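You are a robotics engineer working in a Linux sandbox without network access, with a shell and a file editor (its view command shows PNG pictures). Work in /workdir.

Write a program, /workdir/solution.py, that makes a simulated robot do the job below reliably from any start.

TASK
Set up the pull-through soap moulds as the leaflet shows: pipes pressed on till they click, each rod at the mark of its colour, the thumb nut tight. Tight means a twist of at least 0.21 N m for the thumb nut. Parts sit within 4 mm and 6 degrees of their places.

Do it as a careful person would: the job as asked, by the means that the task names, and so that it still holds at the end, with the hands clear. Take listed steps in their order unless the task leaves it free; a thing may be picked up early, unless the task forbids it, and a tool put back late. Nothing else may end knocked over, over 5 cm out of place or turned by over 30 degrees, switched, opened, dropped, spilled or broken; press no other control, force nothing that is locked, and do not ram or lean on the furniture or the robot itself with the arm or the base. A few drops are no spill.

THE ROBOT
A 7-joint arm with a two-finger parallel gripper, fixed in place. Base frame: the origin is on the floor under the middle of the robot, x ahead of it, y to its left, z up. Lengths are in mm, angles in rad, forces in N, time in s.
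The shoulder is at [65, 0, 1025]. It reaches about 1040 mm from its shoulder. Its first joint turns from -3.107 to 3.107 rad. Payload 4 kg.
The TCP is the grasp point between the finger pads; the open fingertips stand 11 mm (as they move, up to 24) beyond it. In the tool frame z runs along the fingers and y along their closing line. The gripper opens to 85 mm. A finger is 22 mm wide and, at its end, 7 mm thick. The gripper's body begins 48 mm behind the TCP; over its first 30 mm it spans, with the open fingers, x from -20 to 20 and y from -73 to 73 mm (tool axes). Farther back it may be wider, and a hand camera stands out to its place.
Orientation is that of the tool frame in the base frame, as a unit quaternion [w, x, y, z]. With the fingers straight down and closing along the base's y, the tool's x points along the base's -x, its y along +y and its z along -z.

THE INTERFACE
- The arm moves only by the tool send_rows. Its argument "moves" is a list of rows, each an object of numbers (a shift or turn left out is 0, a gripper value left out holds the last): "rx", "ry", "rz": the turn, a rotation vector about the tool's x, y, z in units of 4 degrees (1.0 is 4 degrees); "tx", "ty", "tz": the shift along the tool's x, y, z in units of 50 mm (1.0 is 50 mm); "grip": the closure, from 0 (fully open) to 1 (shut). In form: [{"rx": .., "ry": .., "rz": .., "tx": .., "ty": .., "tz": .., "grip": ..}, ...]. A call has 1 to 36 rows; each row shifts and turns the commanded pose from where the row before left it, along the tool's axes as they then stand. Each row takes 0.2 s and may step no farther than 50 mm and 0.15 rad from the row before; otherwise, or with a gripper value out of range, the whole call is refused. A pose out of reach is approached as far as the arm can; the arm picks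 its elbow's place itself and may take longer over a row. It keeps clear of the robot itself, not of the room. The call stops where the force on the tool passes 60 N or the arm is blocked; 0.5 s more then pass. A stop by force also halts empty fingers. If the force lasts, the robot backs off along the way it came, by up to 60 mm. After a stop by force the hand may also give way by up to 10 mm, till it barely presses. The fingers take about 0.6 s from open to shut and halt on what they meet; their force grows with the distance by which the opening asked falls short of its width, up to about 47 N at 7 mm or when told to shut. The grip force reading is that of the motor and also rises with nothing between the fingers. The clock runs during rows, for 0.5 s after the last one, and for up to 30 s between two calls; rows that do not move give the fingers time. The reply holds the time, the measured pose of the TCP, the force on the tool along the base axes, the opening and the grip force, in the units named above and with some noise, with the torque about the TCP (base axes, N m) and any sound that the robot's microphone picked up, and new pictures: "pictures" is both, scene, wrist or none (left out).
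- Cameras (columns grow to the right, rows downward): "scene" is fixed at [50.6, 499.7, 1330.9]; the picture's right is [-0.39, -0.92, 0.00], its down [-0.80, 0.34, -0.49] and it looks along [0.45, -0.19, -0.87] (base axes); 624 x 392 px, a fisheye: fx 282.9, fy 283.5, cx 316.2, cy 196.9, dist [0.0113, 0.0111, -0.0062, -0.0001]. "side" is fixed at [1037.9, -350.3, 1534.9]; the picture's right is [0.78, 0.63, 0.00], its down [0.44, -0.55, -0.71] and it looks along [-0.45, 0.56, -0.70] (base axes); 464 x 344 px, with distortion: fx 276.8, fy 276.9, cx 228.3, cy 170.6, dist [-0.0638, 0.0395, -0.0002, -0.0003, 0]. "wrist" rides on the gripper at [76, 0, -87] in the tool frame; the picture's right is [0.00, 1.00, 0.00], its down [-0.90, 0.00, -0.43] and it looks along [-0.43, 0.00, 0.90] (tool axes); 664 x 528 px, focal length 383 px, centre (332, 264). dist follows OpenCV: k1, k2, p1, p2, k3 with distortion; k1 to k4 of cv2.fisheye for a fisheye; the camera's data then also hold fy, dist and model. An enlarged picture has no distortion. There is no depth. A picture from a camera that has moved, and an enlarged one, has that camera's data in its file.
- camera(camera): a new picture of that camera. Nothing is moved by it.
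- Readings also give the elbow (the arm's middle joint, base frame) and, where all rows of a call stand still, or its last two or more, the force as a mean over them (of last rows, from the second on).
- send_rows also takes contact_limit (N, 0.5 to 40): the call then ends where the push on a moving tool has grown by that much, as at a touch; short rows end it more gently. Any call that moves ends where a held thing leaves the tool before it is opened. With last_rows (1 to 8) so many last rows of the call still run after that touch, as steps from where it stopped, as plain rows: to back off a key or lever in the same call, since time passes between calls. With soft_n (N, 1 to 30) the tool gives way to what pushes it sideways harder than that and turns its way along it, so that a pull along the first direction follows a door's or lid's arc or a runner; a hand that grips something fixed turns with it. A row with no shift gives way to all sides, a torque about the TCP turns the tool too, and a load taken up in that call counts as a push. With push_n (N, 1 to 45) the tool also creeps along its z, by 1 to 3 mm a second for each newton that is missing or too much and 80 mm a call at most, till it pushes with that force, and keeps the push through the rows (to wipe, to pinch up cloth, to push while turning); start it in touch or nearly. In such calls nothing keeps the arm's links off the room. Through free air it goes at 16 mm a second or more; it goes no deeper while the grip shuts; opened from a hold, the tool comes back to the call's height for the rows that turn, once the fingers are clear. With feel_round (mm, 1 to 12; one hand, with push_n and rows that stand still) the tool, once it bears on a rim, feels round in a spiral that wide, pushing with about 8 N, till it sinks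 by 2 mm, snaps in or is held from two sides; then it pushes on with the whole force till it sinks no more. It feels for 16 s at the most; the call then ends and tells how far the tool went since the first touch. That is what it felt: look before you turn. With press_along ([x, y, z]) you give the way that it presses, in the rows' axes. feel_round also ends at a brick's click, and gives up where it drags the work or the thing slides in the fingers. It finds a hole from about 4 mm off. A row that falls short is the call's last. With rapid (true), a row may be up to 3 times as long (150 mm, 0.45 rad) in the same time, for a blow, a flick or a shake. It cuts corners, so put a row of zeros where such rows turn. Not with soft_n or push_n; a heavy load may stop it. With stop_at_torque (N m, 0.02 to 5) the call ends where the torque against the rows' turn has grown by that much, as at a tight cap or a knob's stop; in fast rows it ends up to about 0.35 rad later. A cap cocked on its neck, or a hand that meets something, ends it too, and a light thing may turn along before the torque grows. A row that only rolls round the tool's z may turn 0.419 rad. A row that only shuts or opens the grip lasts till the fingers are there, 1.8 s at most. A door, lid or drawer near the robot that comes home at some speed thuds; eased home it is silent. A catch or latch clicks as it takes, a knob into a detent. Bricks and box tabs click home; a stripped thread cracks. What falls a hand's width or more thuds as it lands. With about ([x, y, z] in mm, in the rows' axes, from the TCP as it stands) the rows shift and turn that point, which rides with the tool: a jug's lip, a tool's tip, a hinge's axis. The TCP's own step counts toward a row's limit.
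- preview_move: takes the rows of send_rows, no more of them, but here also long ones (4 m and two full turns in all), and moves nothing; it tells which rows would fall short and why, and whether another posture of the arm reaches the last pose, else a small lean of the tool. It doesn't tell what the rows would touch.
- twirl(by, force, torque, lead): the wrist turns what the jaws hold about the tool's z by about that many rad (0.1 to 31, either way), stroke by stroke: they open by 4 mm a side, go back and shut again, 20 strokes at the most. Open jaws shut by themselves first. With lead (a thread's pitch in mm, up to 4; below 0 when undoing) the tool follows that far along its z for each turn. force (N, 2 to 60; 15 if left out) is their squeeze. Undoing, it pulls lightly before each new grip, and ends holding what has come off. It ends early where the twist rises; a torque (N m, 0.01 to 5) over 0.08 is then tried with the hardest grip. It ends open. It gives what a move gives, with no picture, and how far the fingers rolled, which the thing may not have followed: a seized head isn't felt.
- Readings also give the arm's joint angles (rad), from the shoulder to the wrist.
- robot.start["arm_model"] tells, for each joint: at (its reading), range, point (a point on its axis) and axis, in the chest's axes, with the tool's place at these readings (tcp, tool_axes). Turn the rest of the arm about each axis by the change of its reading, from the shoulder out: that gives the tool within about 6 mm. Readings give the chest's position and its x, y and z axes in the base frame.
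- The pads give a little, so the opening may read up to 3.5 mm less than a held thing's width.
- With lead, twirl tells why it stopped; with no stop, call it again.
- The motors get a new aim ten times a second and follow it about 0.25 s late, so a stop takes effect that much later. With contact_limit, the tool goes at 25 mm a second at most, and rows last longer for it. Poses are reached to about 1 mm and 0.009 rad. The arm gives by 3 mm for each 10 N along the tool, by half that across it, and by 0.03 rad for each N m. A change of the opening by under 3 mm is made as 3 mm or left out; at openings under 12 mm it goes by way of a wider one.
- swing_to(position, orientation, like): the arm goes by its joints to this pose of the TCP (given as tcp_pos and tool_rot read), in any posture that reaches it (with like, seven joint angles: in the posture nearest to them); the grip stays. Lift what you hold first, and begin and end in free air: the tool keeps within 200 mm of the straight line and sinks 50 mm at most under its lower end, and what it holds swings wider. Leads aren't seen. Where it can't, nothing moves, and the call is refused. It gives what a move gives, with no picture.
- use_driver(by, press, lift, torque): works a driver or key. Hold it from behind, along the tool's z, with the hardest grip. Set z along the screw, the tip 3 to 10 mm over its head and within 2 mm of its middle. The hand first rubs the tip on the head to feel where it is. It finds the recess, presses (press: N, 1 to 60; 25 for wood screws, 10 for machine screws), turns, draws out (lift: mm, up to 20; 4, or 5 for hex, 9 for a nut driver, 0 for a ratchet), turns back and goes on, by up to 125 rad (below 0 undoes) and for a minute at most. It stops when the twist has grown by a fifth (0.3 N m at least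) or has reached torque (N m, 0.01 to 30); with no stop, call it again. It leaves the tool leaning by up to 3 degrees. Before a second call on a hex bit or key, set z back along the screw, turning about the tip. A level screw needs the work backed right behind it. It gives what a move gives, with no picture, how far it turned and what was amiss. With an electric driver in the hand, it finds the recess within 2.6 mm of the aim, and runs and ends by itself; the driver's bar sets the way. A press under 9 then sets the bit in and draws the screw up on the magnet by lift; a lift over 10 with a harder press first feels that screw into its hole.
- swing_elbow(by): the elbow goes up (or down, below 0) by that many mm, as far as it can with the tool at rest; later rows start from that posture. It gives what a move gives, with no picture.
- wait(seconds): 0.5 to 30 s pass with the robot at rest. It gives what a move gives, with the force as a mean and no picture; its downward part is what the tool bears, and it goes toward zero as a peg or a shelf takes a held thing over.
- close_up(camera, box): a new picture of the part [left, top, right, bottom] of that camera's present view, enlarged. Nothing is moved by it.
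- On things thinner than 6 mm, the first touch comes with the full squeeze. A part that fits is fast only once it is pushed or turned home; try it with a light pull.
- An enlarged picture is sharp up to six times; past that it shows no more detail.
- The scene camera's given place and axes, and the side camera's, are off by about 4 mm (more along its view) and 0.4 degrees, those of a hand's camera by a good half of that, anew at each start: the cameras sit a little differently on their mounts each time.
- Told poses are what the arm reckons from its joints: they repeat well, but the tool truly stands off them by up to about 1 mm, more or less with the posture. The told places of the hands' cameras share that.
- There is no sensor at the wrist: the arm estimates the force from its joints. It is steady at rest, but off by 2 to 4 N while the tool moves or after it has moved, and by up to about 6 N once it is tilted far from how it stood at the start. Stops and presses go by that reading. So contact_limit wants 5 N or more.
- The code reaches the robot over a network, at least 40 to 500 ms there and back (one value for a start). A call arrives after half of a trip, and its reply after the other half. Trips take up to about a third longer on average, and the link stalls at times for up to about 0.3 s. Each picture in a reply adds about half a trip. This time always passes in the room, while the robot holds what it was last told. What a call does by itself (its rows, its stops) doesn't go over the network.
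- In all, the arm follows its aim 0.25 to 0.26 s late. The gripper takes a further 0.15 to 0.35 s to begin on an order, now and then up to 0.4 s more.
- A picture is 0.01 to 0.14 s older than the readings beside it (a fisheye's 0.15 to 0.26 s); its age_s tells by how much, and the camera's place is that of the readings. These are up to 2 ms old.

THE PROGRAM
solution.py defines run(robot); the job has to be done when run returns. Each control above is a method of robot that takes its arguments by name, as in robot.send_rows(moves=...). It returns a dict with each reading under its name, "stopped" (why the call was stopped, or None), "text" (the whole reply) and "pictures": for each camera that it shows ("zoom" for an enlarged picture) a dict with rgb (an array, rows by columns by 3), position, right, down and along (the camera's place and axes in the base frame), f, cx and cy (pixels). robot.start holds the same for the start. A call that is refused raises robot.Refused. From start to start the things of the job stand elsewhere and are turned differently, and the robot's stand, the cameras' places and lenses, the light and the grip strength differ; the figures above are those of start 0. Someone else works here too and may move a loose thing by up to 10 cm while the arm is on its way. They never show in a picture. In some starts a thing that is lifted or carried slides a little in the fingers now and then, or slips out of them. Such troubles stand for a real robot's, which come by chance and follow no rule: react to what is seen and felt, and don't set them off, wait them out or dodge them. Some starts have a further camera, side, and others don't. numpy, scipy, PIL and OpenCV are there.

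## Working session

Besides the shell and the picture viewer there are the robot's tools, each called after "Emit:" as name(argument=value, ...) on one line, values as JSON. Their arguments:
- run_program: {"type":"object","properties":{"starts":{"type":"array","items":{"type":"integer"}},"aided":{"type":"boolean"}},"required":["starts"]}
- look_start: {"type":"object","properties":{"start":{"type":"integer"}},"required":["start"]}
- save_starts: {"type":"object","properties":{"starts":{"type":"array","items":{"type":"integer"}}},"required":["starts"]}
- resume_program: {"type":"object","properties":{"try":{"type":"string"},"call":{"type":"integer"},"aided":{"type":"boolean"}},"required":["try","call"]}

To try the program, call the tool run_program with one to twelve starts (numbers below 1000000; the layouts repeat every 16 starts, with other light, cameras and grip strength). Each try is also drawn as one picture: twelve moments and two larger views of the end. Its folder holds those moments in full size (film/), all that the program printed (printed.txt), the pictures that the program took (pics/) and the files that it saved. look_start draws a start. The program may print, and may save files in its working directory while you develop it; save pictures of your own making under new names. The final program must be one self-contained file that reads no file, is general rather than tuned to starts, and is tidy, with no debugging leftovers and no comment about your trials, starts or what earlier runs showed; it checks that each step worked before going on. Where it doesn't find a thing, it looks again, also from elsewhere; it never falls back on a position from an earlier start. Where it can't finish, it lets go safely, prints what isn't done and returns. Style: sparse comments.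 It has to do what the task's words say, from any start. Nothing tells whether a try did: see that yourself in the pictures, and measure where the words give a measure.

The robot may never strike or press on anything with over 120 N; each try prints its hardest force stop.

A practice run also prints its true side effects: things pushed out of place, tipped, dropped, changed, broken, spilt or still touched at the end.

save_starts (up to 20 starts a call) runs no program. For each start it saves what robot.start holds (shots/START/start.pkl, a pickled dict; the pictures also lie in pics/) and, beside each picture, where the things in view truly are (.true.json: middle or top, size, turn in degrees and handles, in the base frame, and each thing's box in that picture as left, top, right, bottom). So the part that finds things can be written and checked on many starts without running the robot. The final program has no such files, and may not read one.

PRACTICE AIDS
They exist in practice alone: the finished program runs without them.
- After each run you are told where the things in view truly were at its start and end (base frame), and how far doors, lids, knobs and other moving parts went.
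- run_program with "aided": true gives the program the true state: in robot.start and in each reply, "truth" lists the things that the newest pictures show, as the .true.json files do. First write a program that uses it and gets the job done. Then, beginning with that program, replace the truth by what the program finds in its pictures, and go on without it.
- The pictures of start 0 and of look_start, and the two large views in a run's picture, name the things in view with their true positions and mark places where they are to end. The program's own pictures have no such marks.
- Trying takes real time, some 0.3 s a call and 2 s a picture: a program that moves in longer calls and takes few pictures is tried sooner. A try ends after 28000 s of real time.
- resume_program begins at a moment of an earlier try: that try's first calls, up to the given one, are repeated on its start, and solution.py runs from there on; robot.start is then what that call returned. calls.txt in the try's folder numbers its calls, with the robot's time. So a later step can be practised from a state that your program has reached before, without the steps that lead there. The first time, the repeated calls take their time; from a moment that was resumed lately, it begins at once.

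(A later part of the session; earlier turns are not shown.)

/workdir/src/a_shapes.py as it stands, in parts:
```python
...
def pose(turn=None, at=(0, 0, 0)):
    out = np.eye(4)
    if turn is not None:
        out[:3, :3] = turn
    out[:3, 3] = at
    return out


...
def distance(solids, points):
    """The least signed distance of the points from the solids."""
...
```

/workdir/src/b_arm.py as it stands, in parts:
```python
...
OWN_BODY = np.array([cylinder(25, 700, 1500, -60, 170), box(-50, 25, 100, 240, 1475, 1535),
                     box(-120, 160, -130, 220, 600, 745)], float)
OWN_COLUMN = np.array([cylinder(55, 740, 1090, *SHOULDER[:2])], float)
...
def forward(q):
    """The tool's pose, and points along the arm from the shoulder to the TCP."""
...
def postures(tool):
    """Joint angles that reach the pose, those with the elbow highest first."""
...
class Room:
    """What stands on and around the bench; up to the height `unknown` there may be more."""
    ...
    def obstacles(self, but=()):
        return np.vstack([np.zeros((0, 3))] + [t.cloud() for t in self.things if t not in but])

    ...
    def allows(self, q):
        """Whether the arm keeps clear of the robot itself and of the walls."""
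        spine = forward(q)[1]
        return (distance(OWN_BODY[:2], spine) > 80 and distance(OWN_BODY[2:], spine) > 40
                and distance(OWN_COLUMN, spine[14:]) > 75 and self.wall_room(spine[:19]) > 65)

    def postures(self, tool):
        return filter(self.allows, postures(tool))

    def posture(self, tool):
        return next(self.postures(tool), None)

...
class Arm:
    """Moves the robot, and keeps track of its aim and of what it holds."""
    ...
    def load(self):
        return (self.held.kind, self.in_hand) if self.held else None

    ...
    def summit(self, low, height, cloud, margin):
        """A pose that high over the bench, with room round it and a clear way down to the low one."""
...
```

```bash
cd /workdir && cat src/a_shapes.py; cat dev.py; cat mk.sh; cat st.py; cat w4.py; ls
```

```text
"""Sets up the pull-through soap moulds: bungs, pipes, rods, yoke, thumb nut.

Lengths are in mm. A pose is a 4x4 matrix. A part's frame has its origin in the
middle of its underside and z along its axis, as it stands in the finished mould.
"""
import contextlib
import functools
import itertools
from dataclasses import dataclass

import cv2
import numpy as np
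from numpy.linalg import inv, norm
from scipy.spatial.transform import Rotation

UP = np.array([0.0, 0.0, 1.0])
THIRDS = np.radians([0, 120, 240])
COLOURS = ("brown", "pink", "green")

BENCH_GUESS = 740.0
BOARD = 8.0
STAND_TOP, SOCKET_FLOOR, SOCKET_RING = 24.0, 18.0, 58.0
SHOULDER_Z, STUD_TOP, PITCH = 155.0, 183.0, 1.25


class Trouble(Exception):
    """A step did not work out."""


class NoWay(Trouble):
    """The arm cannot get to a pose."""


class Slipped(Trouble):
    """The held thing has left the fingers."""


class GivenUp(Exception):
    """The job cannot be finished."""


# ---------------------------------------------------------------- poses

def pose(turn=None, at=(0, 0, 0)):
    out = np.eye(4)
    if turn is not None:
        out[:3, :3] = turn
    out[:3, 3] = at
    return out


def shift(x=0.0, y=0.0, z=0.0):
    return pose(at=(x, y, z))


def spin(axis, angle):
    i, j = {"x": (1, 2), "y": (2, 0), "z": (0, 1)}[axis]
    out = np.eye(4)
    out[i, i] = out[j, j] = np.cos(angle)
    out[j, i], out[i, j] = np.sin(angle), -np.sin(angle)
    return out


def apply(frame, points):
    return np.asarray(points, float) @ frame[:3, :3].T + frame[:3, 3]


def unit(v):
    return v / (norm(v, axis=-1, keepdims=True) + 1e-12)


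def heading(angle):
    return np.stack([np.cos(angle), np.sin(angle), np.zeros_like(angle)], -1)


def rotvec(turn):
    return Rotation.from_matrix(turn).as_rotvec()


def turn_of(vector):
    return Rotation.from_rotvec(vector).as_matrix()


def blend(a, b, share):
    turn = a[:3, :3] @ turn_of(share * rotvec(a[:3, :3].T @ b[:3, :3]))
    return pose(turn, a[:3, 3] + share * (b[:3, 3] - a[:3, 3]))


def tilt(frame):
    return np.degrees(np.arccos(np.clip(frame[2, 2], -1, 1)))


def levelled(frame):
    """The frame turned the shortest way till its z points up."""
    axis = unit(np.cross(frame[:3, 2], UP))
    return pose(turn_of(axis * np.radians(tilt(frame))) @ frame[:3, :3], frame[:3, 3])


def squared(frame):
    """The frame turned about its z till its y lies level."""
    return frame @ spin("z", np.arctan2(frame[2, 1], frame[2, 0]))


# ---------------------------------------------------------------- solids

def cylinder(radius, z0, z1, x=0.0, y=0.0):
    """A solid: middle, half sizes, turn about z, and whether it is round."""
    return [x, y, (z0 + z1) / 2, radius, radius, (z1 - z0) / 2, 0, 1]


def box(x0, x1, y0, y1, z0, z1, angle=0.0):
    middle = apply(spin("z", angle), [(x0 + x1) / 2, (y0 + y1) / 2, (z0 + z1) / 2])
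    return [*middle, abs(x1 - x0) / 2, abs(y1 - y0) / 2, abs(z1 - z0) / 2, angle, 0]


def in_axes_of(solids, v):
    c, s = np.cos(solids[:, 6]), np.sin(solids[:, 6])
    return v[..., 0] * c + v[..., 1] * s, v[..., 1] * c - v[..., 0] * s, v[..., 2] + 0 * c


def distance(solids, points):
    """The least signed distance of the points from the solids."""
    if not len(points):
        return np.inf
    x, y, z = in_axes_of(solids, points[:, None] - solids[:, :3])
    is_round = solids[:, 7] > 0
    gaps = np.stack([np.where(is_round, np.hypot(x, y), abs(x)) - solids[:, 3],
                     np.where(is_round, -1e3, abs(y) - solids[:, 4]), abs(z) - solids[:, 5]])
    return float((norm(np.maximum(gaps, 0), axis=0) + np.minimum(gaps.max(0), 0)).min())


def shadowed(solids, points, eye, inset=0.5):
    """Which points the solids hide from the eye."""
    start = in_axes_of(solids, points[:, None] - solids[:, :3])
    way = [w + 1e-9 for w in in_axes_of(solids, (eye - points)[:, None])]
    half = solids[:, 3:6].T - inset
    ends = np.sort([[(k * h - s) / w for s, w, h in zip(start, way, half)] for k in (-1, 1)], 0)
    enter, leave = ends[0].max(0), ends[1].min(0)
    a, b = way[0] ** 2 + way[1] ** 2, start[0] * way[0] + start[1] * way[1]
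    root = np.sqrt(np.maximum(b * b - a * (start[0] ** 2 + start[1] ** 2 - half[0] ** 2), 0))
    is_round = solids[:, 7] > 0
    enter = np.where(is_round, np.maximum(enter, (-b - root) / a), enter)
    leave = np.where(is_round, np.minimum(leave, (-b + root) / a), leave)
    return (np.maximum(enter, 0) < np.minimum(leave, 1)).any(1)


def skin(solids, step=8.0):
    """Points spread over the surfaces of the solids."""
    out = []
    for *middle, hx, hy, hz, angle, is_round in solids:
        xs, ys, zs = (np.linspace(-h, h, int(2 * h / step) + 2) for h in (hx, hy, hz))
        grid = np.stack(np.meshgrid(xs, ys, zs), -1).reshape(-1, 3)
        if is_round:
            ring = hx * heading(np.linspace(0, 2 * np.pi, int(8 * hx / step) + 5)[:-1])
            caps = grid[(abs(grid[:, 2]) == hz) & (norm(grid[:, :2], axis=1) < hx)]
            grid = np.vstack([caps] + [ring + UP * z for z in zs])
        else:
            grid = grid[(abs(grid) == (hx, hy, hz)).any(1)]
        out.append(apply(shift(*middle) @ spin("z", angle), grid))
    return np.vstack(out)


SOLIDS = {kind: np.array(solids, float) for kind, solids in {
    "stand": [cylinder(106, 0, SOCKET_FLOOR), cylinder(8, SOCKET_FLOOR, SHOULDER_Z),
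              cylinder(4, SHOULDER_Z, STUD_TOP), cylinder(106, SOCKET_FLOOR, STAND_TOP)],
    "bung": [cylinder(28, 0, 18), cylinder(24.7, 18, 27), cylinder(22, 27, 30)],
    "pipe": [cylinder(28, 0, 120)],
    "rod": [cylinder(24, 0, 4), cylinder(2.5, 4, 104), cylinder(6, 104, 145), cylinder(3, 145, 149)],
    "yoke": [box(0, 92, -12, 12, 0, 12, a) for a in THIRDS],
    "nut": [cylinder(9, 0, 7), cylinder(16, 7, 20)],
    "leaflet": [box(-210, 210, 0.577 * z - 6, 190, z, z + 33) for z in range(0, 264, 33)],
}.items()}
SKINS = {kind: skin(solids, 24 if kind == "leaflet" else 8) for kind, solids in SOLIDS.items()}

WIDTHS = {"bung": 56.0, "pipe": 56.0, "rod": 12.0, "yoke": 24.0, "nut": 33.0}
STEM = 5.0
LENGTHS = {kind: points[:, 2].max() for kind, points in SKINS.items()}


@dataclass(eq=False)
class Thing:
    kind: str
    frame: np.ndarray
    colour: str = ""
    fitted: tuple = ()
    lost: bool = False
    sought: bool = False
    steady: bool = False
    clicked: bool = False
    score: float = 0.0
    failures: int = 0

    @property
    def name(self):
        return f"{self.colour} {self.kind}".strip()

    @property
    def middle(self):
        return apply(self.frame, UP * (30 if self.kind == "stand" else LENGTHS[self.kind] / 2))

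    def at(self, frame):
        return Thing(self.kind, frame, self.colour)

    def cloud(self):
        return apply(self.frame, SKINS[self.kind])


# ---------------------------------------------------------------- the hand

FULL_OPEN = 85.0


def fingertip(opening):
    """How far the fingertips stand beyond the TCP."""
    return np.sqrt(57.15 ** 2 - (opening / 2 - 6) ** 2) - 32.6


@functools.cache
def hand_solids(opening):
    y, tip = opening / 2, fingertip(opening)
    solids = []
    for side in (-1, 1):
        solids += [box(-11, 11, side * y, side * (y + 8), tip - 14, tip),
                   box(-11, 11, side * y, side * (y + 14), tip - 38, tip - 14),
                   box(-16, 16, side * (y - 3), side * (y + 26), tip - 50, tip - 38),
                   box(-20, 20, side * (y * 0.6 - 3), side * (y * 0.6 + 48), tip - 64, tip - 50)]
    solids += [box(-20, 20, -63 - y / 4, 63 + y / 4, -92, -48), cylinder(38, -310, -92),
               box(-54, -33, -20, 20, -120, -80), box(35, 98, -22, 22, -122, -76),
               box(30, 75, -47, 47, -160, -132)]
    return np.array(solids, float)


@functools.cache
def hand_corners(opening):
    return [skin(solid[None], 1e3) for solid in hand_solids(opening)]


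def hand_points(tool, opening, load=None):
    """The corners of the hand, and the skin of a load (kind, pose in the hand)."""
    return apply(tool, np.vstack(hand_corners(opening) + ([apply(load[1], SKINS[load[0]])] if load else [])))


# ==== dev hooks
import pickle, time, traceback, builtins, glob, os
np.set_printoptions(precision=1, suppress=True, linewidth=170)
TRUTH = [None]; LOG = open('log.txt', 'w'); NV = [0]; T0 = time.time(); ARM = [None]
def log(*a):
    LOG.write('%6.1f ' % (ARM[0].reply['t'] if ARM[0] else 0) + ' '.join(('%.2f' % x if isinstance(x, (float, np.floating)) else str(x)) for x in a) + '\n'); LOG.flush()
def true_of(x):
    T = TRUTH[0]
    if not T or x.lost: return ''
    T = T['things'] if isinstance(T, dict) else T
    c = apply(x.frame, UP * LENGTHS[x.kind] / 2)
    T = [t for t in T if x.kind in t['name'] and x.colour in t['name'] and 'board' not in t['name'] and (x.kind != 'pipe' or t['name'] == 'clear pipe')]
    if not T: return ''
    t = min(T, key=lambda t: norm(c - t['centre']))
    return f" err{c - t['centre']} T{t['tilt']}"
def brief(x):
    if isinstance(x, Thing): return f'<{x.name}{" LOST" * x.lost} {x.middle} t{tilt(x.frame):.1f} s{x.score:.2f}{true_of(x)}>'
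    if isinstance(x, np.ndarray): return str(x[:3, 3]) if x.shape == (4, 4) else str(x) if x.size < 8 else '..'
    if isinstance(x, View): return f'v{x.number}'
    if isinstance(x, (list, tuple)):
        if len(x) > 3 and isinstance(x[0], View): return f'v{x[0].number}-{x[-1].number}'
        return '[' + ' '.join(brief(y) for y in x[:10]) + ']'
    if isinstance(x, dict): return f"tcp {np.array(x['tcp_pos'])} F {np.array(x['wrist_force'])}" if 'tcp_pos' in x else '{}'
    if isinstance(x, (float, np.floating)): return '%.2f' % x
    return str(x)[:40]
def trace(cls, *names, n_args=9):
    for n in names:
        def make(n, f):
            def g(self, *a, **k):
                try: r = f(self, *a, **k)
                except Trouble as e:
                    log('!!', n, brief(a[:n_args]), f'v{NV[0]-1}'); raise
                log(n, brief(a[:n_args]), '->', brief(r), f'v{NV[0]-1}'); return r
            return g
        setattr(cls, n, make(n, getattr(cls, n)))
_note = Arm.note
def note(self, r):
    ARM[0] = self
    try: _note(self, r)
    finally:
        extra = {k: r[k] for k in r if k not in ('stopped', 'text', 't', 'tcp_pos', 'tool_rot', 'wrist_force', 'wrist_torque', 'grip_width', 'grasp_force', 'joint angles', 'elbow', 'pictures', 'truth', 'arm_model', 'chest position', 'chest axes', 'mean force') and not k.startswith(('joints allow', 'stopped'))}
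        if r.get('stopped') or extra or 'out of reach' in r['text']: log('   reply', (r.get('stopped') or '').replace('the force on the tool changed by as much as was asked', 'touch').split('; the commanded')[0], extra, 'tcp', self.tool[:3, 3], 'F', np.array(r['wrist_force']), 'w', self.opening, 'REACH' if 'out of reach' in r['text'] else '')
        open('replies.txt', 'a').write(r['text'] + '\n\n')
    return r
Arm.note = note
_vinit = View.__init__
def vinit(self, picture, tool, opening, lens):
    _vinit(self, picture, tool, opening, lens); self.number = NV[0]; NV[0] += 1
    a = ARM[0]; T = a.room.things
    pic = dict(picture); pic['rgb'] = cv2.imencode('.png', picture['rgb'], [cv2.IMWRITE_PNG_COMPRESSION, 1])[1]
    pickle.dump(dict(truth=TRUTH[0], pic=pic, tool=tool, w=opening, error=lens.error, woods=lens.woods, things=[(t.kind, t.frame, t.colour, t.fitted) for t in T], held=T.index(a.held) if a.held in T else None, in_hand=a.in_hand), open(f'view{self.number:03d}.pkl', 'wb'))
View.__init__ = vinit
trace(Eyes, 'seek', 'place', n_args=1)
trace(Eyes, 'recognise', n_args=0)
trace(Arm, 'push', 'twirl')
trace(Job, 'set_down', 'put_away', 'lower', 'check_seat', 'drag')
_pick = Job.pick
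def pick(self, thing, tool, in_hand):
    log('PICK', brief(thing), 'pitch', pitch_of(in_hand), 'w', width_in(thing.kind, in_hand), 'lean', 180 - tilt(tool), 'ytilt', tool[2, 1]); return _pick(self, thing, tool, in_hand)
Job.pick = pick
_search = search
def search(*a):
    r = _search(*a); log('search', a[0], a[1], brief(a[2]), brief(r)); return r
_inf = Eyes.in_fingers
def inf(self):
    a = self.arm; old = a.in_hand.copy(); r = _inf(self); c = UP * LENGTHS[a.held.kind] / 2
    log('in_fingers', f'v{NV[0]-1}', brief(a.held), 'd', apply(a.in_hand, c) - apply(old, c), 'rot', np.degrees(np.cross(old[:3, 2], a.in_hand[:3, 2])), 'w', a.opening); return r
Eyes.in_fingers = inf
_cal = Eyes.calibrate
def cal(self, views):
    _cal(self, views); log('calibrated', self.lens.error[:3, 3], np.degrees(rotvec(self.lens.error[:3, :3])).round(2).tolist(), 'level', self.room.level, self.marks)
Eyes.calibrate = cal

class Proxy:
    def __init__(s, r): s._r = r; s.n = 0
    def __getattr__(s, k):
        f = getattr(s._r, k)
        if k in ('start', 'Refused'): return f
        def g(**a):
            s.n += 1
            try: r = f(**a)
            except s._r.Refused as e: log('REFUSED', k, str(e)[:150]); raise
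            if r.get('truth'): TRUTH[0] = r['truth']
            return r
        return g
def save_state(job, name):
    e, r, a = job.eyes, job.room, job.arm; al = [r.stand, r.leaflet, *r.parts]
    pickle.dump(dict(room={k: v for k, v in vars(r).items() if k not in ('stand', 'leaflet', 'parts')}, things=[vars(t) for t in al], lens=vars(e.lens), marks=e.marks, aim=a.aim, joints=a.joints, opening=a.opening, held=al.index(a.held) if a.held else None, in_hand=a.in_hand), open(f'state_{name}.pkl', 'wb'))
def load_state(job, d):
    r, a = job.room, job.arm; vars(r).update(d['room']); al = [Thing(**t) for t in d['things']]; r.stand, r.leaflet, *r.parts = al
    if 'front' not in d['room']:
        spots = r.spots[(r.spots[:, :2] % 8 == 0).all(1)]
        corners = cv2.boxPoints(cv2.minAreaRect(spots[:, :2].astype(np.float32)))
        middles = (corners + np.roll(corners, 1, 0)) / 2
        inward = unit(corners.mean(0) - middles)
        edges = np.c_[inward, (inward * middles).sum(1)]
        front = np.argmin(edges @ (*SHOULDER[:2], -1))
        r.front, r.walls = edges[front], np.delete(edges, front, 0)
    vars(job.eyes.lens).update(d['lens']); job.eyes.marks = d['marks']; a.aim = d['aim']; a.in_hand = d['in_hand']; a.held = None if d['held'] is None else al[d['held']]
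_adv = Job.advance
def adv(self, slot):
    n = self.arm.robot.n; save_state(self, n); log('==', slot, 'call', n, 'real %.0f cpu %.0f' % (time.time() - T0, time.process_time())); return _adv(self, slot)
Job.advance = adv
_run = run
def run(robot):
    if robot.start['t'] > 1:
        num, name = open('/workdir/resume.txt').read().split()
        d = pickle.load(open(glob.glob(f'/workdir/runs/{num}*')[0] + f'/state_{name}.pkl', 'rb'))
        Job.begin = lambda self: load_state(self, d)
    said = []
    globals()['print'] = lambda *a: (said.append(' '.join(map(str, a))), log('PRINT', *a))
    try: _run(Proxy(robot))
    except Exception as e:
        log(traceback.format_exc()); said.append('CRASH ' + repr(e))
    builtins.print(' | '.join(s.replace('the ', '').replace(' is not where it was', ' moved?').replace(' has slipped out of fingers', ' slipped') for s in said)[-600:])
#!/bin/bash
# mk.sh [extra files]: concatenates src/*.py and the extras into solution.py
cd /workdir; cat src/*.py "$@" > solution.py
"""Offline helper: load a saved state of a run into the current source."""
import sys, glob, pickle, os
os.environ['OMP_NUM_THREADS']='1'
src = ''.join(open(f).read() for f in sorted(glob.glob('/workdir/src/*.py')))
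exec(compile(src, 'src', 'exec'))
np.set_printoptions(precision=2, suppress=True, linewidth=170)
def load(run, name):
    d = pickle.load(open(glob.glob(f'/workdir/runs/{run}*')[0] + f'/state_{name}.pkl', 'rb'))
    job = Job.__new__(Job); r = job.room = Room(); a = job.arm = Arm.__new__(Arm); a.room = r
    e = job.eyes = Eyes.__new__(Eyes); e.arm, e.room, e.lens = a, r, Lens(); job.planner = Planner(r)
    vars(r).update(d['room']); al = [Thing(**t) for t in d['things']]; r.stand, r.leaflet, *r.parts = al
    vars(e.lens).update(d['lens']); e.marks = d['marks']; a.aim = d['aim']; a.tool = a.aim.copy(); a.in_hand = d['in_hand']; a.held = None if d['held'] is None else al[d['held']]
    a.joints, a.opening = d['joints'], d['opening']
    if 'front' not in d['room']:
        spots = r.spots[(r.spots[:, :2] % 8 == 0).all(1)]
        corners = cv2.boxPoints(cv2.minAreaRect(spots[:, :2].astype(np.float32)))
        middles = (corners + np.roll(corners, 1, 0)) / 2
        inward = unit(corners.mean(0) - middles)
        edges = np.c_[inward, (inward * middles).sum(1)]
        front = np.argmin(edges @ (*SHOULDER[:2], -1))
        r.front, r.walls = edges[front], np.delete(edges, front, 0)
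    return job
def load_view(run, n, lens=None):
    d = pickle.load(open(glob.glob(f'/workdir/runs/{run}*')[0] + f'/view{n:03d}.pkl', 'rb'))
    lens = lens or Lens(); lens.error = d['error']; lens.woods = list(d['woods'])
    pic = dict(d['pic']); pic['rgb'] = cv2.imdecode(pic['rgb'], 1)
    return View(pic, d['tool'], d['w'], lens), d
from st import *
def why(a, goal, cloud):
    r = a.room
    for h in (205, 295):
        lift, above = (a.summit(t, h, cloud, 18) for t in (a.aim, goal))
        if lift is None or above is None: print(h, 'no summit', lift is None, above is None); continue
        first = min(r.postures(lift), key=lambda q: norm(q - a.joints)) if norm(lift - a.aim) > 1 else a.joints
        last = r.posture(above); print(h, first, last, above[:3, 3])
        for n in (0, 3):
          for s, e in itertools.pairwise(detour(first, last, n)):
            print('  detour', n, [(int(r.allows(q)), int(r.headroom(forward(q)[0], a.opening)), int(min(r.clearance(forward(q)[0], a.opening, cloud), 999))) for q in np.linspace(s, e, 9)])
j = load('030_start125', 289); r, a = j.room, j.arm
t = next(t for t in r.parts if t.kind == 'pipe' and not t.fitted); a.opening = 85
tool, h = j.planner.grasp(t, j.seat('pipe', 2)); why(a, tool @ shift(z=-BACK_OFF), r.obstacles())
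j = load('030_start125', 28); r, a = j.room, j.arm
t = next(t for t in r.parts if t.kind == 'nut'); tool, way = j.planner.drag(t); a.opening = 0
a.joints = np.array([-0.396, -0.405, 0.019, 2.281, -0.501, 1.019, -0.201]); a.aim = pose(Rotation.from_quat([0.884, -0.389, 0.143, -0.214]).as_matrix(), [312.8, 28.5, 1049.0])
why(a, shift(z=8) @ tool @ shift(z=-BACK_OFF), r.obstacles())
print(next(a.routes(shift(z=8) @ tool @ shift(z=-BACK_OFF), r.obstacles()), None))
j = load('030_start125', 289); r, a = j.room, j.arm
t = next(t for t in r.parts if t.kind == 'pipe' and not t.fitted); a.opening = 85
tool, h = j.planner.grasp(t, j.seat('pipe', 2)); print(next(a.routes(tool @ shift(z=-BACK_OFF), r.obstacles()), [0,None])[1])
c1.py
data
dev.py
dev2.py
dev3.py
dev4.py
devlib.py
dv.py
e1.py
e2.py
e3.py
e4.py
e5.py
ed.py
g1.py
g2.py
g3.py
g4.py
geo.py
lab.py
lg.sh
mk.sh
mont.py
o1.txt
o2.txt
par.sh
pics
resume.txt
runs
shots
sol_026.py
solution.py
src
src_old1
src_old2
src_old3
src_old4
src_old5
src_old6
src_old7
st.py
start0
sv.py
t1.py
t10.py
t11.py
t12.py
t13.py
t14.py
t15.py
t16.py
t2.py
t3.py
t4.py
t5.py
t6.py
t7.py
t8.py
t9.py
t9d.py
truth_util.py
u1.py
u10.py
u11.py
u12.py
u13.py
u13b.py
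u14.py
u15.py
u16.py
u17.py
u2.py
u3.py
u4.py
u5.py
u6.py
u7.py
u8.py
u9.py
v
w1.py
w2.py
w3.py
w4.py
w5.py
w6.py
```

```bash
cd /workdir && ls runs | tail -15; d=$(ls -d runs/035*139*); ls $d; cat $d/calls.txt; cat $d/log.txt; cat $d/replies.txt | head -60
python3 - <<'E'
import pickle,glob,numpy as np
for s in range(16):
    d=pickle.load(open(f'shots/{s}/start.pkl','rb'))
    print(s,d['tcp_pos'],d['joint angles'],d['elbow'],d['chest position'], np.round(d['pictures']['scene']['position'],0))
E
```

```text
032_start127
033_start116
034_start116
035_start128
035_start129
035_start130
035_start131
035_start132
035_start133
035_start134
035_start135
035_start136
035_start137
035_start138
035_start139
calls.txt
film
film.png
log.txt
pics
printed.txt
replies.txt
solution.py
1 0.1 s camera
2 2.1 s send_rows
3 33.9 s send_rows
4 34.8 s send_rows
   2.1 PRINT Stopped: 'bool' object has no attribute 'astype'. Not done: bung, bung, bung, pipe, pipe, pipe, rod, rod, rod, yoke, nut
t: 0.0
tcp_pos: [13.6, 459.5, 1044.0]
tool_rot: [0.0, 0.0, 1.0, 0.0]
wrist_force: [0.0, 0.0, 0.0]
wrist_torque: [0.0, 0.0, 0.0]
grip_width: 85.2
grasp_force: 0.1
joint angles: [1.66, 0.375, -0.012, 1.396, 0.005, 1.37, 1.468]
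elbow: [52.0, 154.2, 1416.1]
chest position: [0.1, 0.1, 1024.7]
chest axes: [[1.0, -0.0002, 0.0], [0.0002, 1.0, 0.0], [0.0, 0.0, 1.0]]

t: 2.1
tcp_pos: [13.6, 459.4, 1129.6]
tool_rot: [0.0, 0.0, 1.0, 0.0]
wrist_force: [-0.8, 1.2, -0.8]
wrist_torque: [-0.22, -0.23, -0.11]
grip_width: 85.2
grasp_force: 0.1
joint angles: [1.648, 0.361, -0.033, 1.145, 0.012, 1.635, 1.463]
elbow: [54.0, 148.0, 1419.0]
joints allow a turn about the tool's z of: [0.0, -1.745]
chest position: [0.1, 0.1, 1024.7]
chest axes: [[1.0, 0.0, 0.0], [0.0, 1.0, 0.0], [0.0, 0.0, 1.0]]

t: 33.9
tcp_pos: [13.8, 459.3, 1209.6]
tool_rot: [0.0, 0.0, 1.0, 0.0]
wrist_force: [-1.2, 1.7, -1.1]
wrist_torque: [-0.16, -0.04, -0.07]
grip_width: 85.2
grasp_force: 0.0
joint angles: [1.646, 0.408, -0.047, 0.813, 0.019, 1.922, 1.459]
elbow: [53.0, 167.0, 1410.9]
joints allow a turn about the tool's z of: [0.0, -1.745]
chest position: [0.1, 0.1, 1024.7]
chest axes: [[1.0, 0.0, 0.0], [0.0, 1.0, 0.0], [0.0, 0.0, 1.0]]

t: 34.8
tcp_pos: [13.9, 459.3, 1209.7]
tool_rot: [0.0, 0.0, 1.0, 0.0]
wrist_force: [-1.3, 1.7, -1.0]
mean force: [-1.25, 1.72, -1.08]
wrist_torque: [-0.15, -0.06, -0.06]
grip_width: 85.2
grasp_force: 0.1
joint angles: [1.646, 0.408, -0.045, 0.813, 0.019, 1.922, 1.459]
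elbow: [53.0, 167.0, 1410.9]
joints allow a turn about the tool's z of: [0.0, -1.745]
chest position: [0.1, 0.1, 1024.7]
chest axes: [[1.0, 0.0, 0.0], [0.0, 1.0, 0.0], [0.0, 0.0, 1.0]]

0 [67.5, 369.6, 1091.8] [1.545, 0.138, -0.002, 1.56, 0.0, 1.442, 1.595] [67.2, 58.1, 1441.9] [0.0, 0.1, 1024.8] [  51.  500. 1331.]
1 [447.6, 106.0, 1097.2] [-0.469, 0.382, -1.084, 1.428, 0.335, 1.529, 2.545] [190.9, -76.2, 1417.0] [0.1, 0.1, 1025.0] [ 220.  499. 1331.]
2 [363.8, 313.3, 1018.9] [0.764, 0.332, -0.045, 1.545, 0.014, 1.265, 2.33] [162.1, 91.0, 1423.1] [0.1, -0.1, 1024.5] [ 401. -650. 1330.]
3 [450.8, 303.5, 992.0] [0.545, 0.492, -0.182, 1.393, 0.089, 1.262, 2.407] [232.0, 98.1, 1396.1] [-0.0, -0.0, 1024.8] [ 400.  500. 1491.]
4 [415.8, 124.9, 1006.1] [-0.344, 0.326, -0.892, 1.735, 0.269, 1.21, 2.524] [179.9, -50.9, 1425.0] [0.0, -0.0, 1024.8] [  51.  500. 1491.]
5 [426.2, 172.2, 1086.6] [0.035, 0.265, -0.536, 1.459, 0.136, 1.454, 2.567] [166.9, -1.9, 1432.0] [0.1, 0.1, 1024.9] [  50.  650. 1491.]
6 [-56.6, 456.8, 1007.1] [1.634, 0.436, -0.283, 1.445, 0.124, 1.274, 1.213] [54.0, 176.1, 1407.0] [-0.2, -0.1, 1024.7] [ 400.  650. 1491.]
7 [481.2, 252.6, 995.7] [0.297, 0.506, -0.389, 1.395, 0.192, 1.279, 2.445] [254.9, 53.0, 1394.0] [0.0, 0.0, 1024.9] [  51.  499. 1332.]
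8 [362.0, -283.7, 1008.6] [-0.71, 0.288, 0.063, 1.641, -0.019, 1.213, -2.363] [147.0, -81.9, 1428.0] [-0.0, -0.0, 1024.9] [  51. -500. 1332.]
9 [307.6, 342.1, 1039.3] [0.918, 0.286, -0.031, 1.541, 0.007, 1.314, 2.196] [135.8, 90.9, 1428.9] [0.1, 0.1, 1024.8] [ 401.  500. 1468.]
10 [74.7, 453.5, 1060.4] [1.52, 0.347, -0.023, 1.386, 0.009, 1.407, 1.597] [73.0, 142.1, 1421.1] [-0.0, -0.0, 1024.8] [  51.  650. 1331.]
11 [542.6, 26.6, 992.5] [-0.475, 0.623, -0.925, 1.417, 0.499, 1.346, 2.674] [271.1, -117.8, 1369.0] [0.2, 0.1, 1024.7] [ 220.  649. 1331.]
12 [275.9, 368.4, 1075.8] [1.025, 0.278, -0.016, 1.435, 0.002, 1.429, 2.1] [125.0, 95.9, 1429.0] [-0.0, -0.1, 1024.7] [ 400. -649. 1491.]
13 [377.8, 283.9, 1070.9] [0.604, 0.286, -0.166, 1.443, 0.045, 1.415, 2.37] [160.0, 62.0, 1429.1] [0.0, -0.0, 1025.0] [ 221. -649. 1332.]
14 [290.8, -355.9, 1051.7] [-0.995, 0.283, 0.007, 1.506, -0.002, 1.353, -2.142] [118.9, -100.9, 1429.0] [0.1, 0.1, 1024.8] [  50. -649. 1331.]
15 [542.4, 34.3, 1013.6] [-0.454, 0.604, -0.925, 1.37, 0.478, 1.398, 2.677] [268.0, -109.8, 1374.2] [-0.2, -0.1, 1024.9] [ 400. -499. 1331.]
```

```bash
cd /workdir && cat > x1.py <<'E'
from st import *
r = Room(); a = Arm.__new__(Arm); a.room = r; a.held=None; a.in_hand=None; a.opening=85.2
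a.joints=np.array([1.648, 0.361, -0.033, 1.145, 0.012, 1.635, 1.463]); a.aim=pose(Rotation.from_quat([0,1,0,0]).as_matrix(),[13.6,459.5,1130])
sp=forward(a.joints)[1]
print(forward(a.joints)[0][:3,3], r.allows(a.joints), distance(OWN_BODY[:1],sp),distance(OWN_BODY[1:2],sp),distance(OWN_BODY[2:],sp),distance(OWN_COLUMN,sp[14:]))
print('postures', list(postures(a.aim)))
print('allowed', list(r.postures(a.aim)))
for h in (205,245,295,160,110,60,20):
    s=a.summit(a.aim,h,r.obstacles(),18); print(h, None if s is None else (s[:3,3], r.posture(s)))
E
python3 x1.py; cat src/c_vision.py | sed -n 1,140p
```

```text
[  15.01  460.27 1129.58] False 82.26482302913232 52.45710049166648 280.0 409.37874733112307
postures [array([ 1.67,  0.36, -0.  ,  1.15, -0.  ,  1.64,  1.47]), array([ 1.92,  0.38,  0.41,  1.15, -0.15,  1.65,  1.59]), array([ 1.42,  0.38, -0.41,  1.15,  0.15,  1.65,  1.35]), array([ 2.12,  0.43,  0.77,  1.15, -0.3 ,  1.67,  1.71]), array([ 1.23,  0.43, -0.77,  1.15,  0.3 ,  1.67,  1.23]), array([ 2.24,  0.5 ,  1.06,  1.15, -0.44,  1.72,  1.83]), array([ 1.1 ,  0.5 , -1.06,  1.15,  0.44,  1.72,  1.11]), array([ 2.31,  0.59,  1.29,  1.15, -0.58,  1.78,  1.94]), array([ 1.03,  0.59, -1.29,  1.15,  0.58,  1.78,  1.  ])]
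allowed [array([ 1.23,  0.43, -0.77,  1.15,  0.3 ,  1.67,  1.23]), array([ 1.1 ,  0.5 , -1.06,  1.15,  0.44,  1.72,  1.11]), array([ 1.03,  0.59, -1.29,  1.15,  0.58,  1.78,  1.  ])]
205 (array([  13.6,  459.5, 1130. ]), array([ 1.23,  0.43, -0.77,  1.15,  0.3 ,  1.67,  1.23]))
245 (array([  13.6,  459.5, 1130. ]), array([ 1.23,  0.43, -0.77,  1.15,  0.3 ,  1.67,  1.23]))
295 (array([  13.6,  459.5, 1130. ]), array([ 1.23,  0.43, -0.77,  1.15,  0.3 ,  1.67,  1.23]))
160 (array([  13.6,  459.5, 1130. ]), array([ 1.23,  0.43, -0.77,  1.15,  0.3 ,  1.67,  1.23]))
110 (array([  13.6,  459.5, 1130. ]), array([ 1.23,  0.43, -0.77,  1.15,  0.3 ,  1.67,  1.23]))
60 (array([  13.6,  459.5, 1130. ]), array([ 1.23,  0.43, -0.77,  1.15,  0.3 ,  1.67,  1.23]))
20 (array([  13.6,  459.5, 1130. ]), array([ 1.23,  0.43, -0.77,  1.15,  0.3 ,  1.67,  1.23]))


# ---------------------------------------------------------------- how the parts look

def ring(radius, z, x=0.0, span=np.pi, least=10):
    """Points along an edge, each with the edge's direction."""
    count = int(np.clip(span * radius / 2, least, 60))
    angles = np.linspace(-span, span, 2 * count + 1)[1::2]
    return np.c_[radius * heading(angles) + (x, 0, z), heading(angles + np.pi / 2)]


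def stroke(a, b, step=5.0):
    points = np.linspace(a, b, max(int(norm(np.subtract(b, a)) / step), 2) + 2)[1:-1]
    return np.c_[points, np.tile(unit(np.subtract(b, a)), (len(points), 1))]


def thrice(*edges):
    rows = np.vstack(edges)
    return np.vstack([apply(spin("z", a), rows.reshape(-1, 3)).reshape(rows.shape) for a in THIRDS])


def yoke_arm(z):
    path = [(8, 12, z), (84.5, 12, z), (92, 4.5, z), (92, -4.5, z), (84.5, -12, z), (8, -12, z)]
    return np.vstack([stroke(a, b) for a, b in zip(path, path[1:])])


MARK_SPAN = np.radians(36)
MARK_POINTS = 98 * heading(np.linspace(-0.5, 0.5, 5)) + UP * STAND_TOP
SHEET = [(-210, 148.5, 262), (-210, 0, 5), (210, 0, 5), (210, 148.5, 262)]
EDGES = {kind: np.vstack(edges) for kind, edges in {
    "stand": [ring(106, STAND_TOP), ring(106, 0), ring(8, SHOULDER_Z), ring(3, STUD_TOP),
              thrice(ring(30.5, STAND_TOP, SOCKET_RING)[::2], ring(28.5, 22, SOCKET_RING)[::2],
                     ring(91, STAND_TOP, span=MARK_SPAN)[::2],
                     *(stroke(91 * heading(a) + UP * STAND_TOP, 105 * heading(a) + UP * STAND_TOP, 2.5)
                       for a in (-MARK_SPAN, MARK_SPAN)))],
    "bung": [ring(22, 30), ring(24.7, 27)[::2], ring(28, 18), ring(28, 1)],
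    "pipe": [ring(r, z) for r in (24.7, 28) for z in (0, 120)] + [ring(28, 4), ring(28, 116)],
    "rod": [ring(24, 0), ring(24, 4), ring(6, 104), ring(3.5, 149)],
    "yoke": [ring(6, 12), thrice(yoke_arm(0), yoke_arm(12), ring(9, 12, SOCKET_RING))],
    "nut": [ring(15.9, 20, least=42), ring(15.9, 7, least=42), ring(4.4, 20, least=20), ring(4.4, 0), ring(9, 0)],
    "leaflet": [stroke(SHEET[k - 1], SHEET[k], 10) for k in range(4)],
}.items()}
TUBES = {"stand": [(8, 40, SHOULDER_Z), (4, SHOULDER_Z, 181)], "bung": [(28, 1, 18)],
         "pipe": [(27.6, 4, 116)], "rod": [(2.5, 10, 104), (6, 104, 145)], "nut": [(16, 7, 20)]}

# Red over green, green over blue and brightness, as logs against the bench's wood; then the spreads.
HUES = [("wood", 0, 0, -0.1, 0.09, 0.12, 0.45), ("white", -0.2, -0.33, 0.3, 0.08, 0.1, 0.35),
        ("blue", -0.34, -0.43, -0.15, 0.08, 0.1, 0.35), ("dark", -0.21, -0.35, -0.85, 0.08, 0.1, 0.35),
        ("red", 0.75, -0.26, -0.5, 0.2, 0.12, 0.5), ("pink", 0.55, -0.64, -0.1, 0.18, 0.14, 0.5),
        ("green", -0.62, 0.45, -0.45, 0.2, 0.22, 0.5), ("brown", 0.14, -0.14, -0.85, 0.11, 0.12, 0.3),
        ("brown", 0.02, -0.25, -0.35, 0.06, 0.06, 0.25), ("purple", 0.03, -0.81, -0.2, 0.14, 0.16, 0.5),
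        ("clear", -0.2, -0.2, -0.25, 0.07, 0.07, 0.2)]
UNSEEN = len(HUES)


def paint(kind, colour):
    """Groups of points on a thing with the hues expected there; the first point is its anchor."""
    def axis(*zs):
        return np.outer(zs, UP)
    return {
        "stand": [(np.vstack([UP * STAND_TOP, ring(80, STAND_TOP)[::7, :3]]), ("white", "dark", "blue", "clear")),
                  *((apply(spin("z", a), MARK_POINTS), COLOURS) for a in THIRDS)],
        "bung": [(np.vstack([axis(24), ring(17, 24)[::4, :3]]), ("white", "clear"))],
        "pipe": [(axis(60, 15, 30, 45, 75, 90, 105), ("blue", "white", "clear"))],
        "rod": [(axis(125, 112, 138), (colour,)), (np.vstack([ring(r, 2)[::4, :3] for r in (9, 20.5)]), (colour,))],
        "yoke": [(thrice([(10, 0, 12), (30, 0, 12), (42, 0, 12), (78, 0, 12)]), ("dark",))],
        "nut": [(np.vstack([axis(11), ring(11, 14)[::3, :3]]), ("red",))],
        "leaflet": [(np.array([(x, 3, 10) for x in (0, -200, 200)]), ("white",)),
                    (stroke((-200, -14, 0), (200, -14, 0), 50)[:, :3], ("wood",)),
                    (np.array([(x, 3 + y, 10 + 1.73 * y) for x in (-204, -100, 100, 204) for y in (0, 30)]),
                     ("white",))],
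    }[kind]


# The ways a thing comes to rest: tilt, height of its anchor over the bench, step and period of its turn.
RESTS = {
    "stand": [(0, STAND_TOP, 8, 120)],
    "bung": [(0, 28, 1, 1), (180, 10, 1, 1), (90, 30, 20, 360)],
    "pipe": [(0, 65, 1, 1), (90, 31, 9, 180)],
    "rod": [(0, 130, 1, 1), (97, 9, 4, 360), (86, 31, 4, 360)],
    "yoke": [(0, 30, 4, 120), (0, 16, 4, 120)],
    "nut": [(0, 16, 1, 1), (35, 14, 45, 360), (180, 12, 1, 1), (90, 18, 30, 360)],
    "leaflet": [(0, 10, 2, 360)],
}
LEANS = {"bung": (22, 45, 68, 112, 135, 158), "pipe": (13, 26, 39, 52, 65, 78),
         "rod": (*range(9, 80, 9), 106, 115, 124), "nut": (60, 120, 150)}
SPANS = {kind: norm(points - Thing(kind, np.eye(4)).middle, axis=1).max() for kind, points in SKINS.items()}


def opaque(kind):
    """The stand's top layer is left out, for its sockets' sake."""
    return SOLIDS[kind][:3] if kind == "stand" else SOLIDS[kind]


def through_bore(points, eye):
    """Which points of a pipe's far inner rim show through its near end."""
    near = np.clip(eye[2], 0, LENGTHS["pipe"])
    share = (near - points[:, 2:]) / (eye[2] - points[:, 2:] + 1e-9)
    crossing = points + share * (eye - points)
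    return (norm(crossing[:, :2], axis=1) < 23.5) & (norm(points[:, :2], axis=1) < 25)


def outline(kind, frame, eye):
    """The points and directions of those edges that face the eye."""
    eye = apply(inv(frame), eye)
    edges = [EDGES[kind]]
    for radius, z0, z1 in TUBES.get(kind, []):
        if norm(eye[:2]) > radius + 25:
            for side in (-1, 1):
                foot = radius * heading(np.arctan2(eye[1], eye[0]) + side * np.arccos(radius / norm(eye[:2])))
                edges.append(stroke(foot + UP * z0, foot + UP * z1, 3.0))
    edges = np.vstack(edges)
    if kind != "leaflet":
        seen = ~shadowed(opaque(kind), edges[:, :3], eye)
        edges = edges[seen | through_bore(edges[:, :3], eye) if kind == "pipe" else seen]
    return apply(frame, edges[:, :3]), edges[:, 3:] @ frame[:3, :3].T


# ---------------------------------------------------------------- pictures

class Lens:
    """What the pictures of the hand camera share: its error of place, and the wood's colour."""

    def __init__(self):
        self.error = np.eye(4)
        self.woods = []


def camera_of(picture):
    axes = np.c_[picture["right"], picture["down"], picture["along"]]
    return pose(Rotation.from_matrix(axes).as_matrix(), picture["position"])


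class View:
    def __init__(self, picture, tool, opening, lens):
        self.told, self.tool, self.opening, self.lens = camera_of(picture), tool, opening, lens
        self.focal = picture["f"]
        self.centre = np.array([picture["cx"], picture["cy"]]) - 0.5
        self.rgb = cv2.GaussianBlur(picture["rgb"].astype(np.float32), (0, 0), 0.7 * (self.focal / 383) ** 0.4)
        self.size = np.array(self.rgb.shape[1::-1])
```

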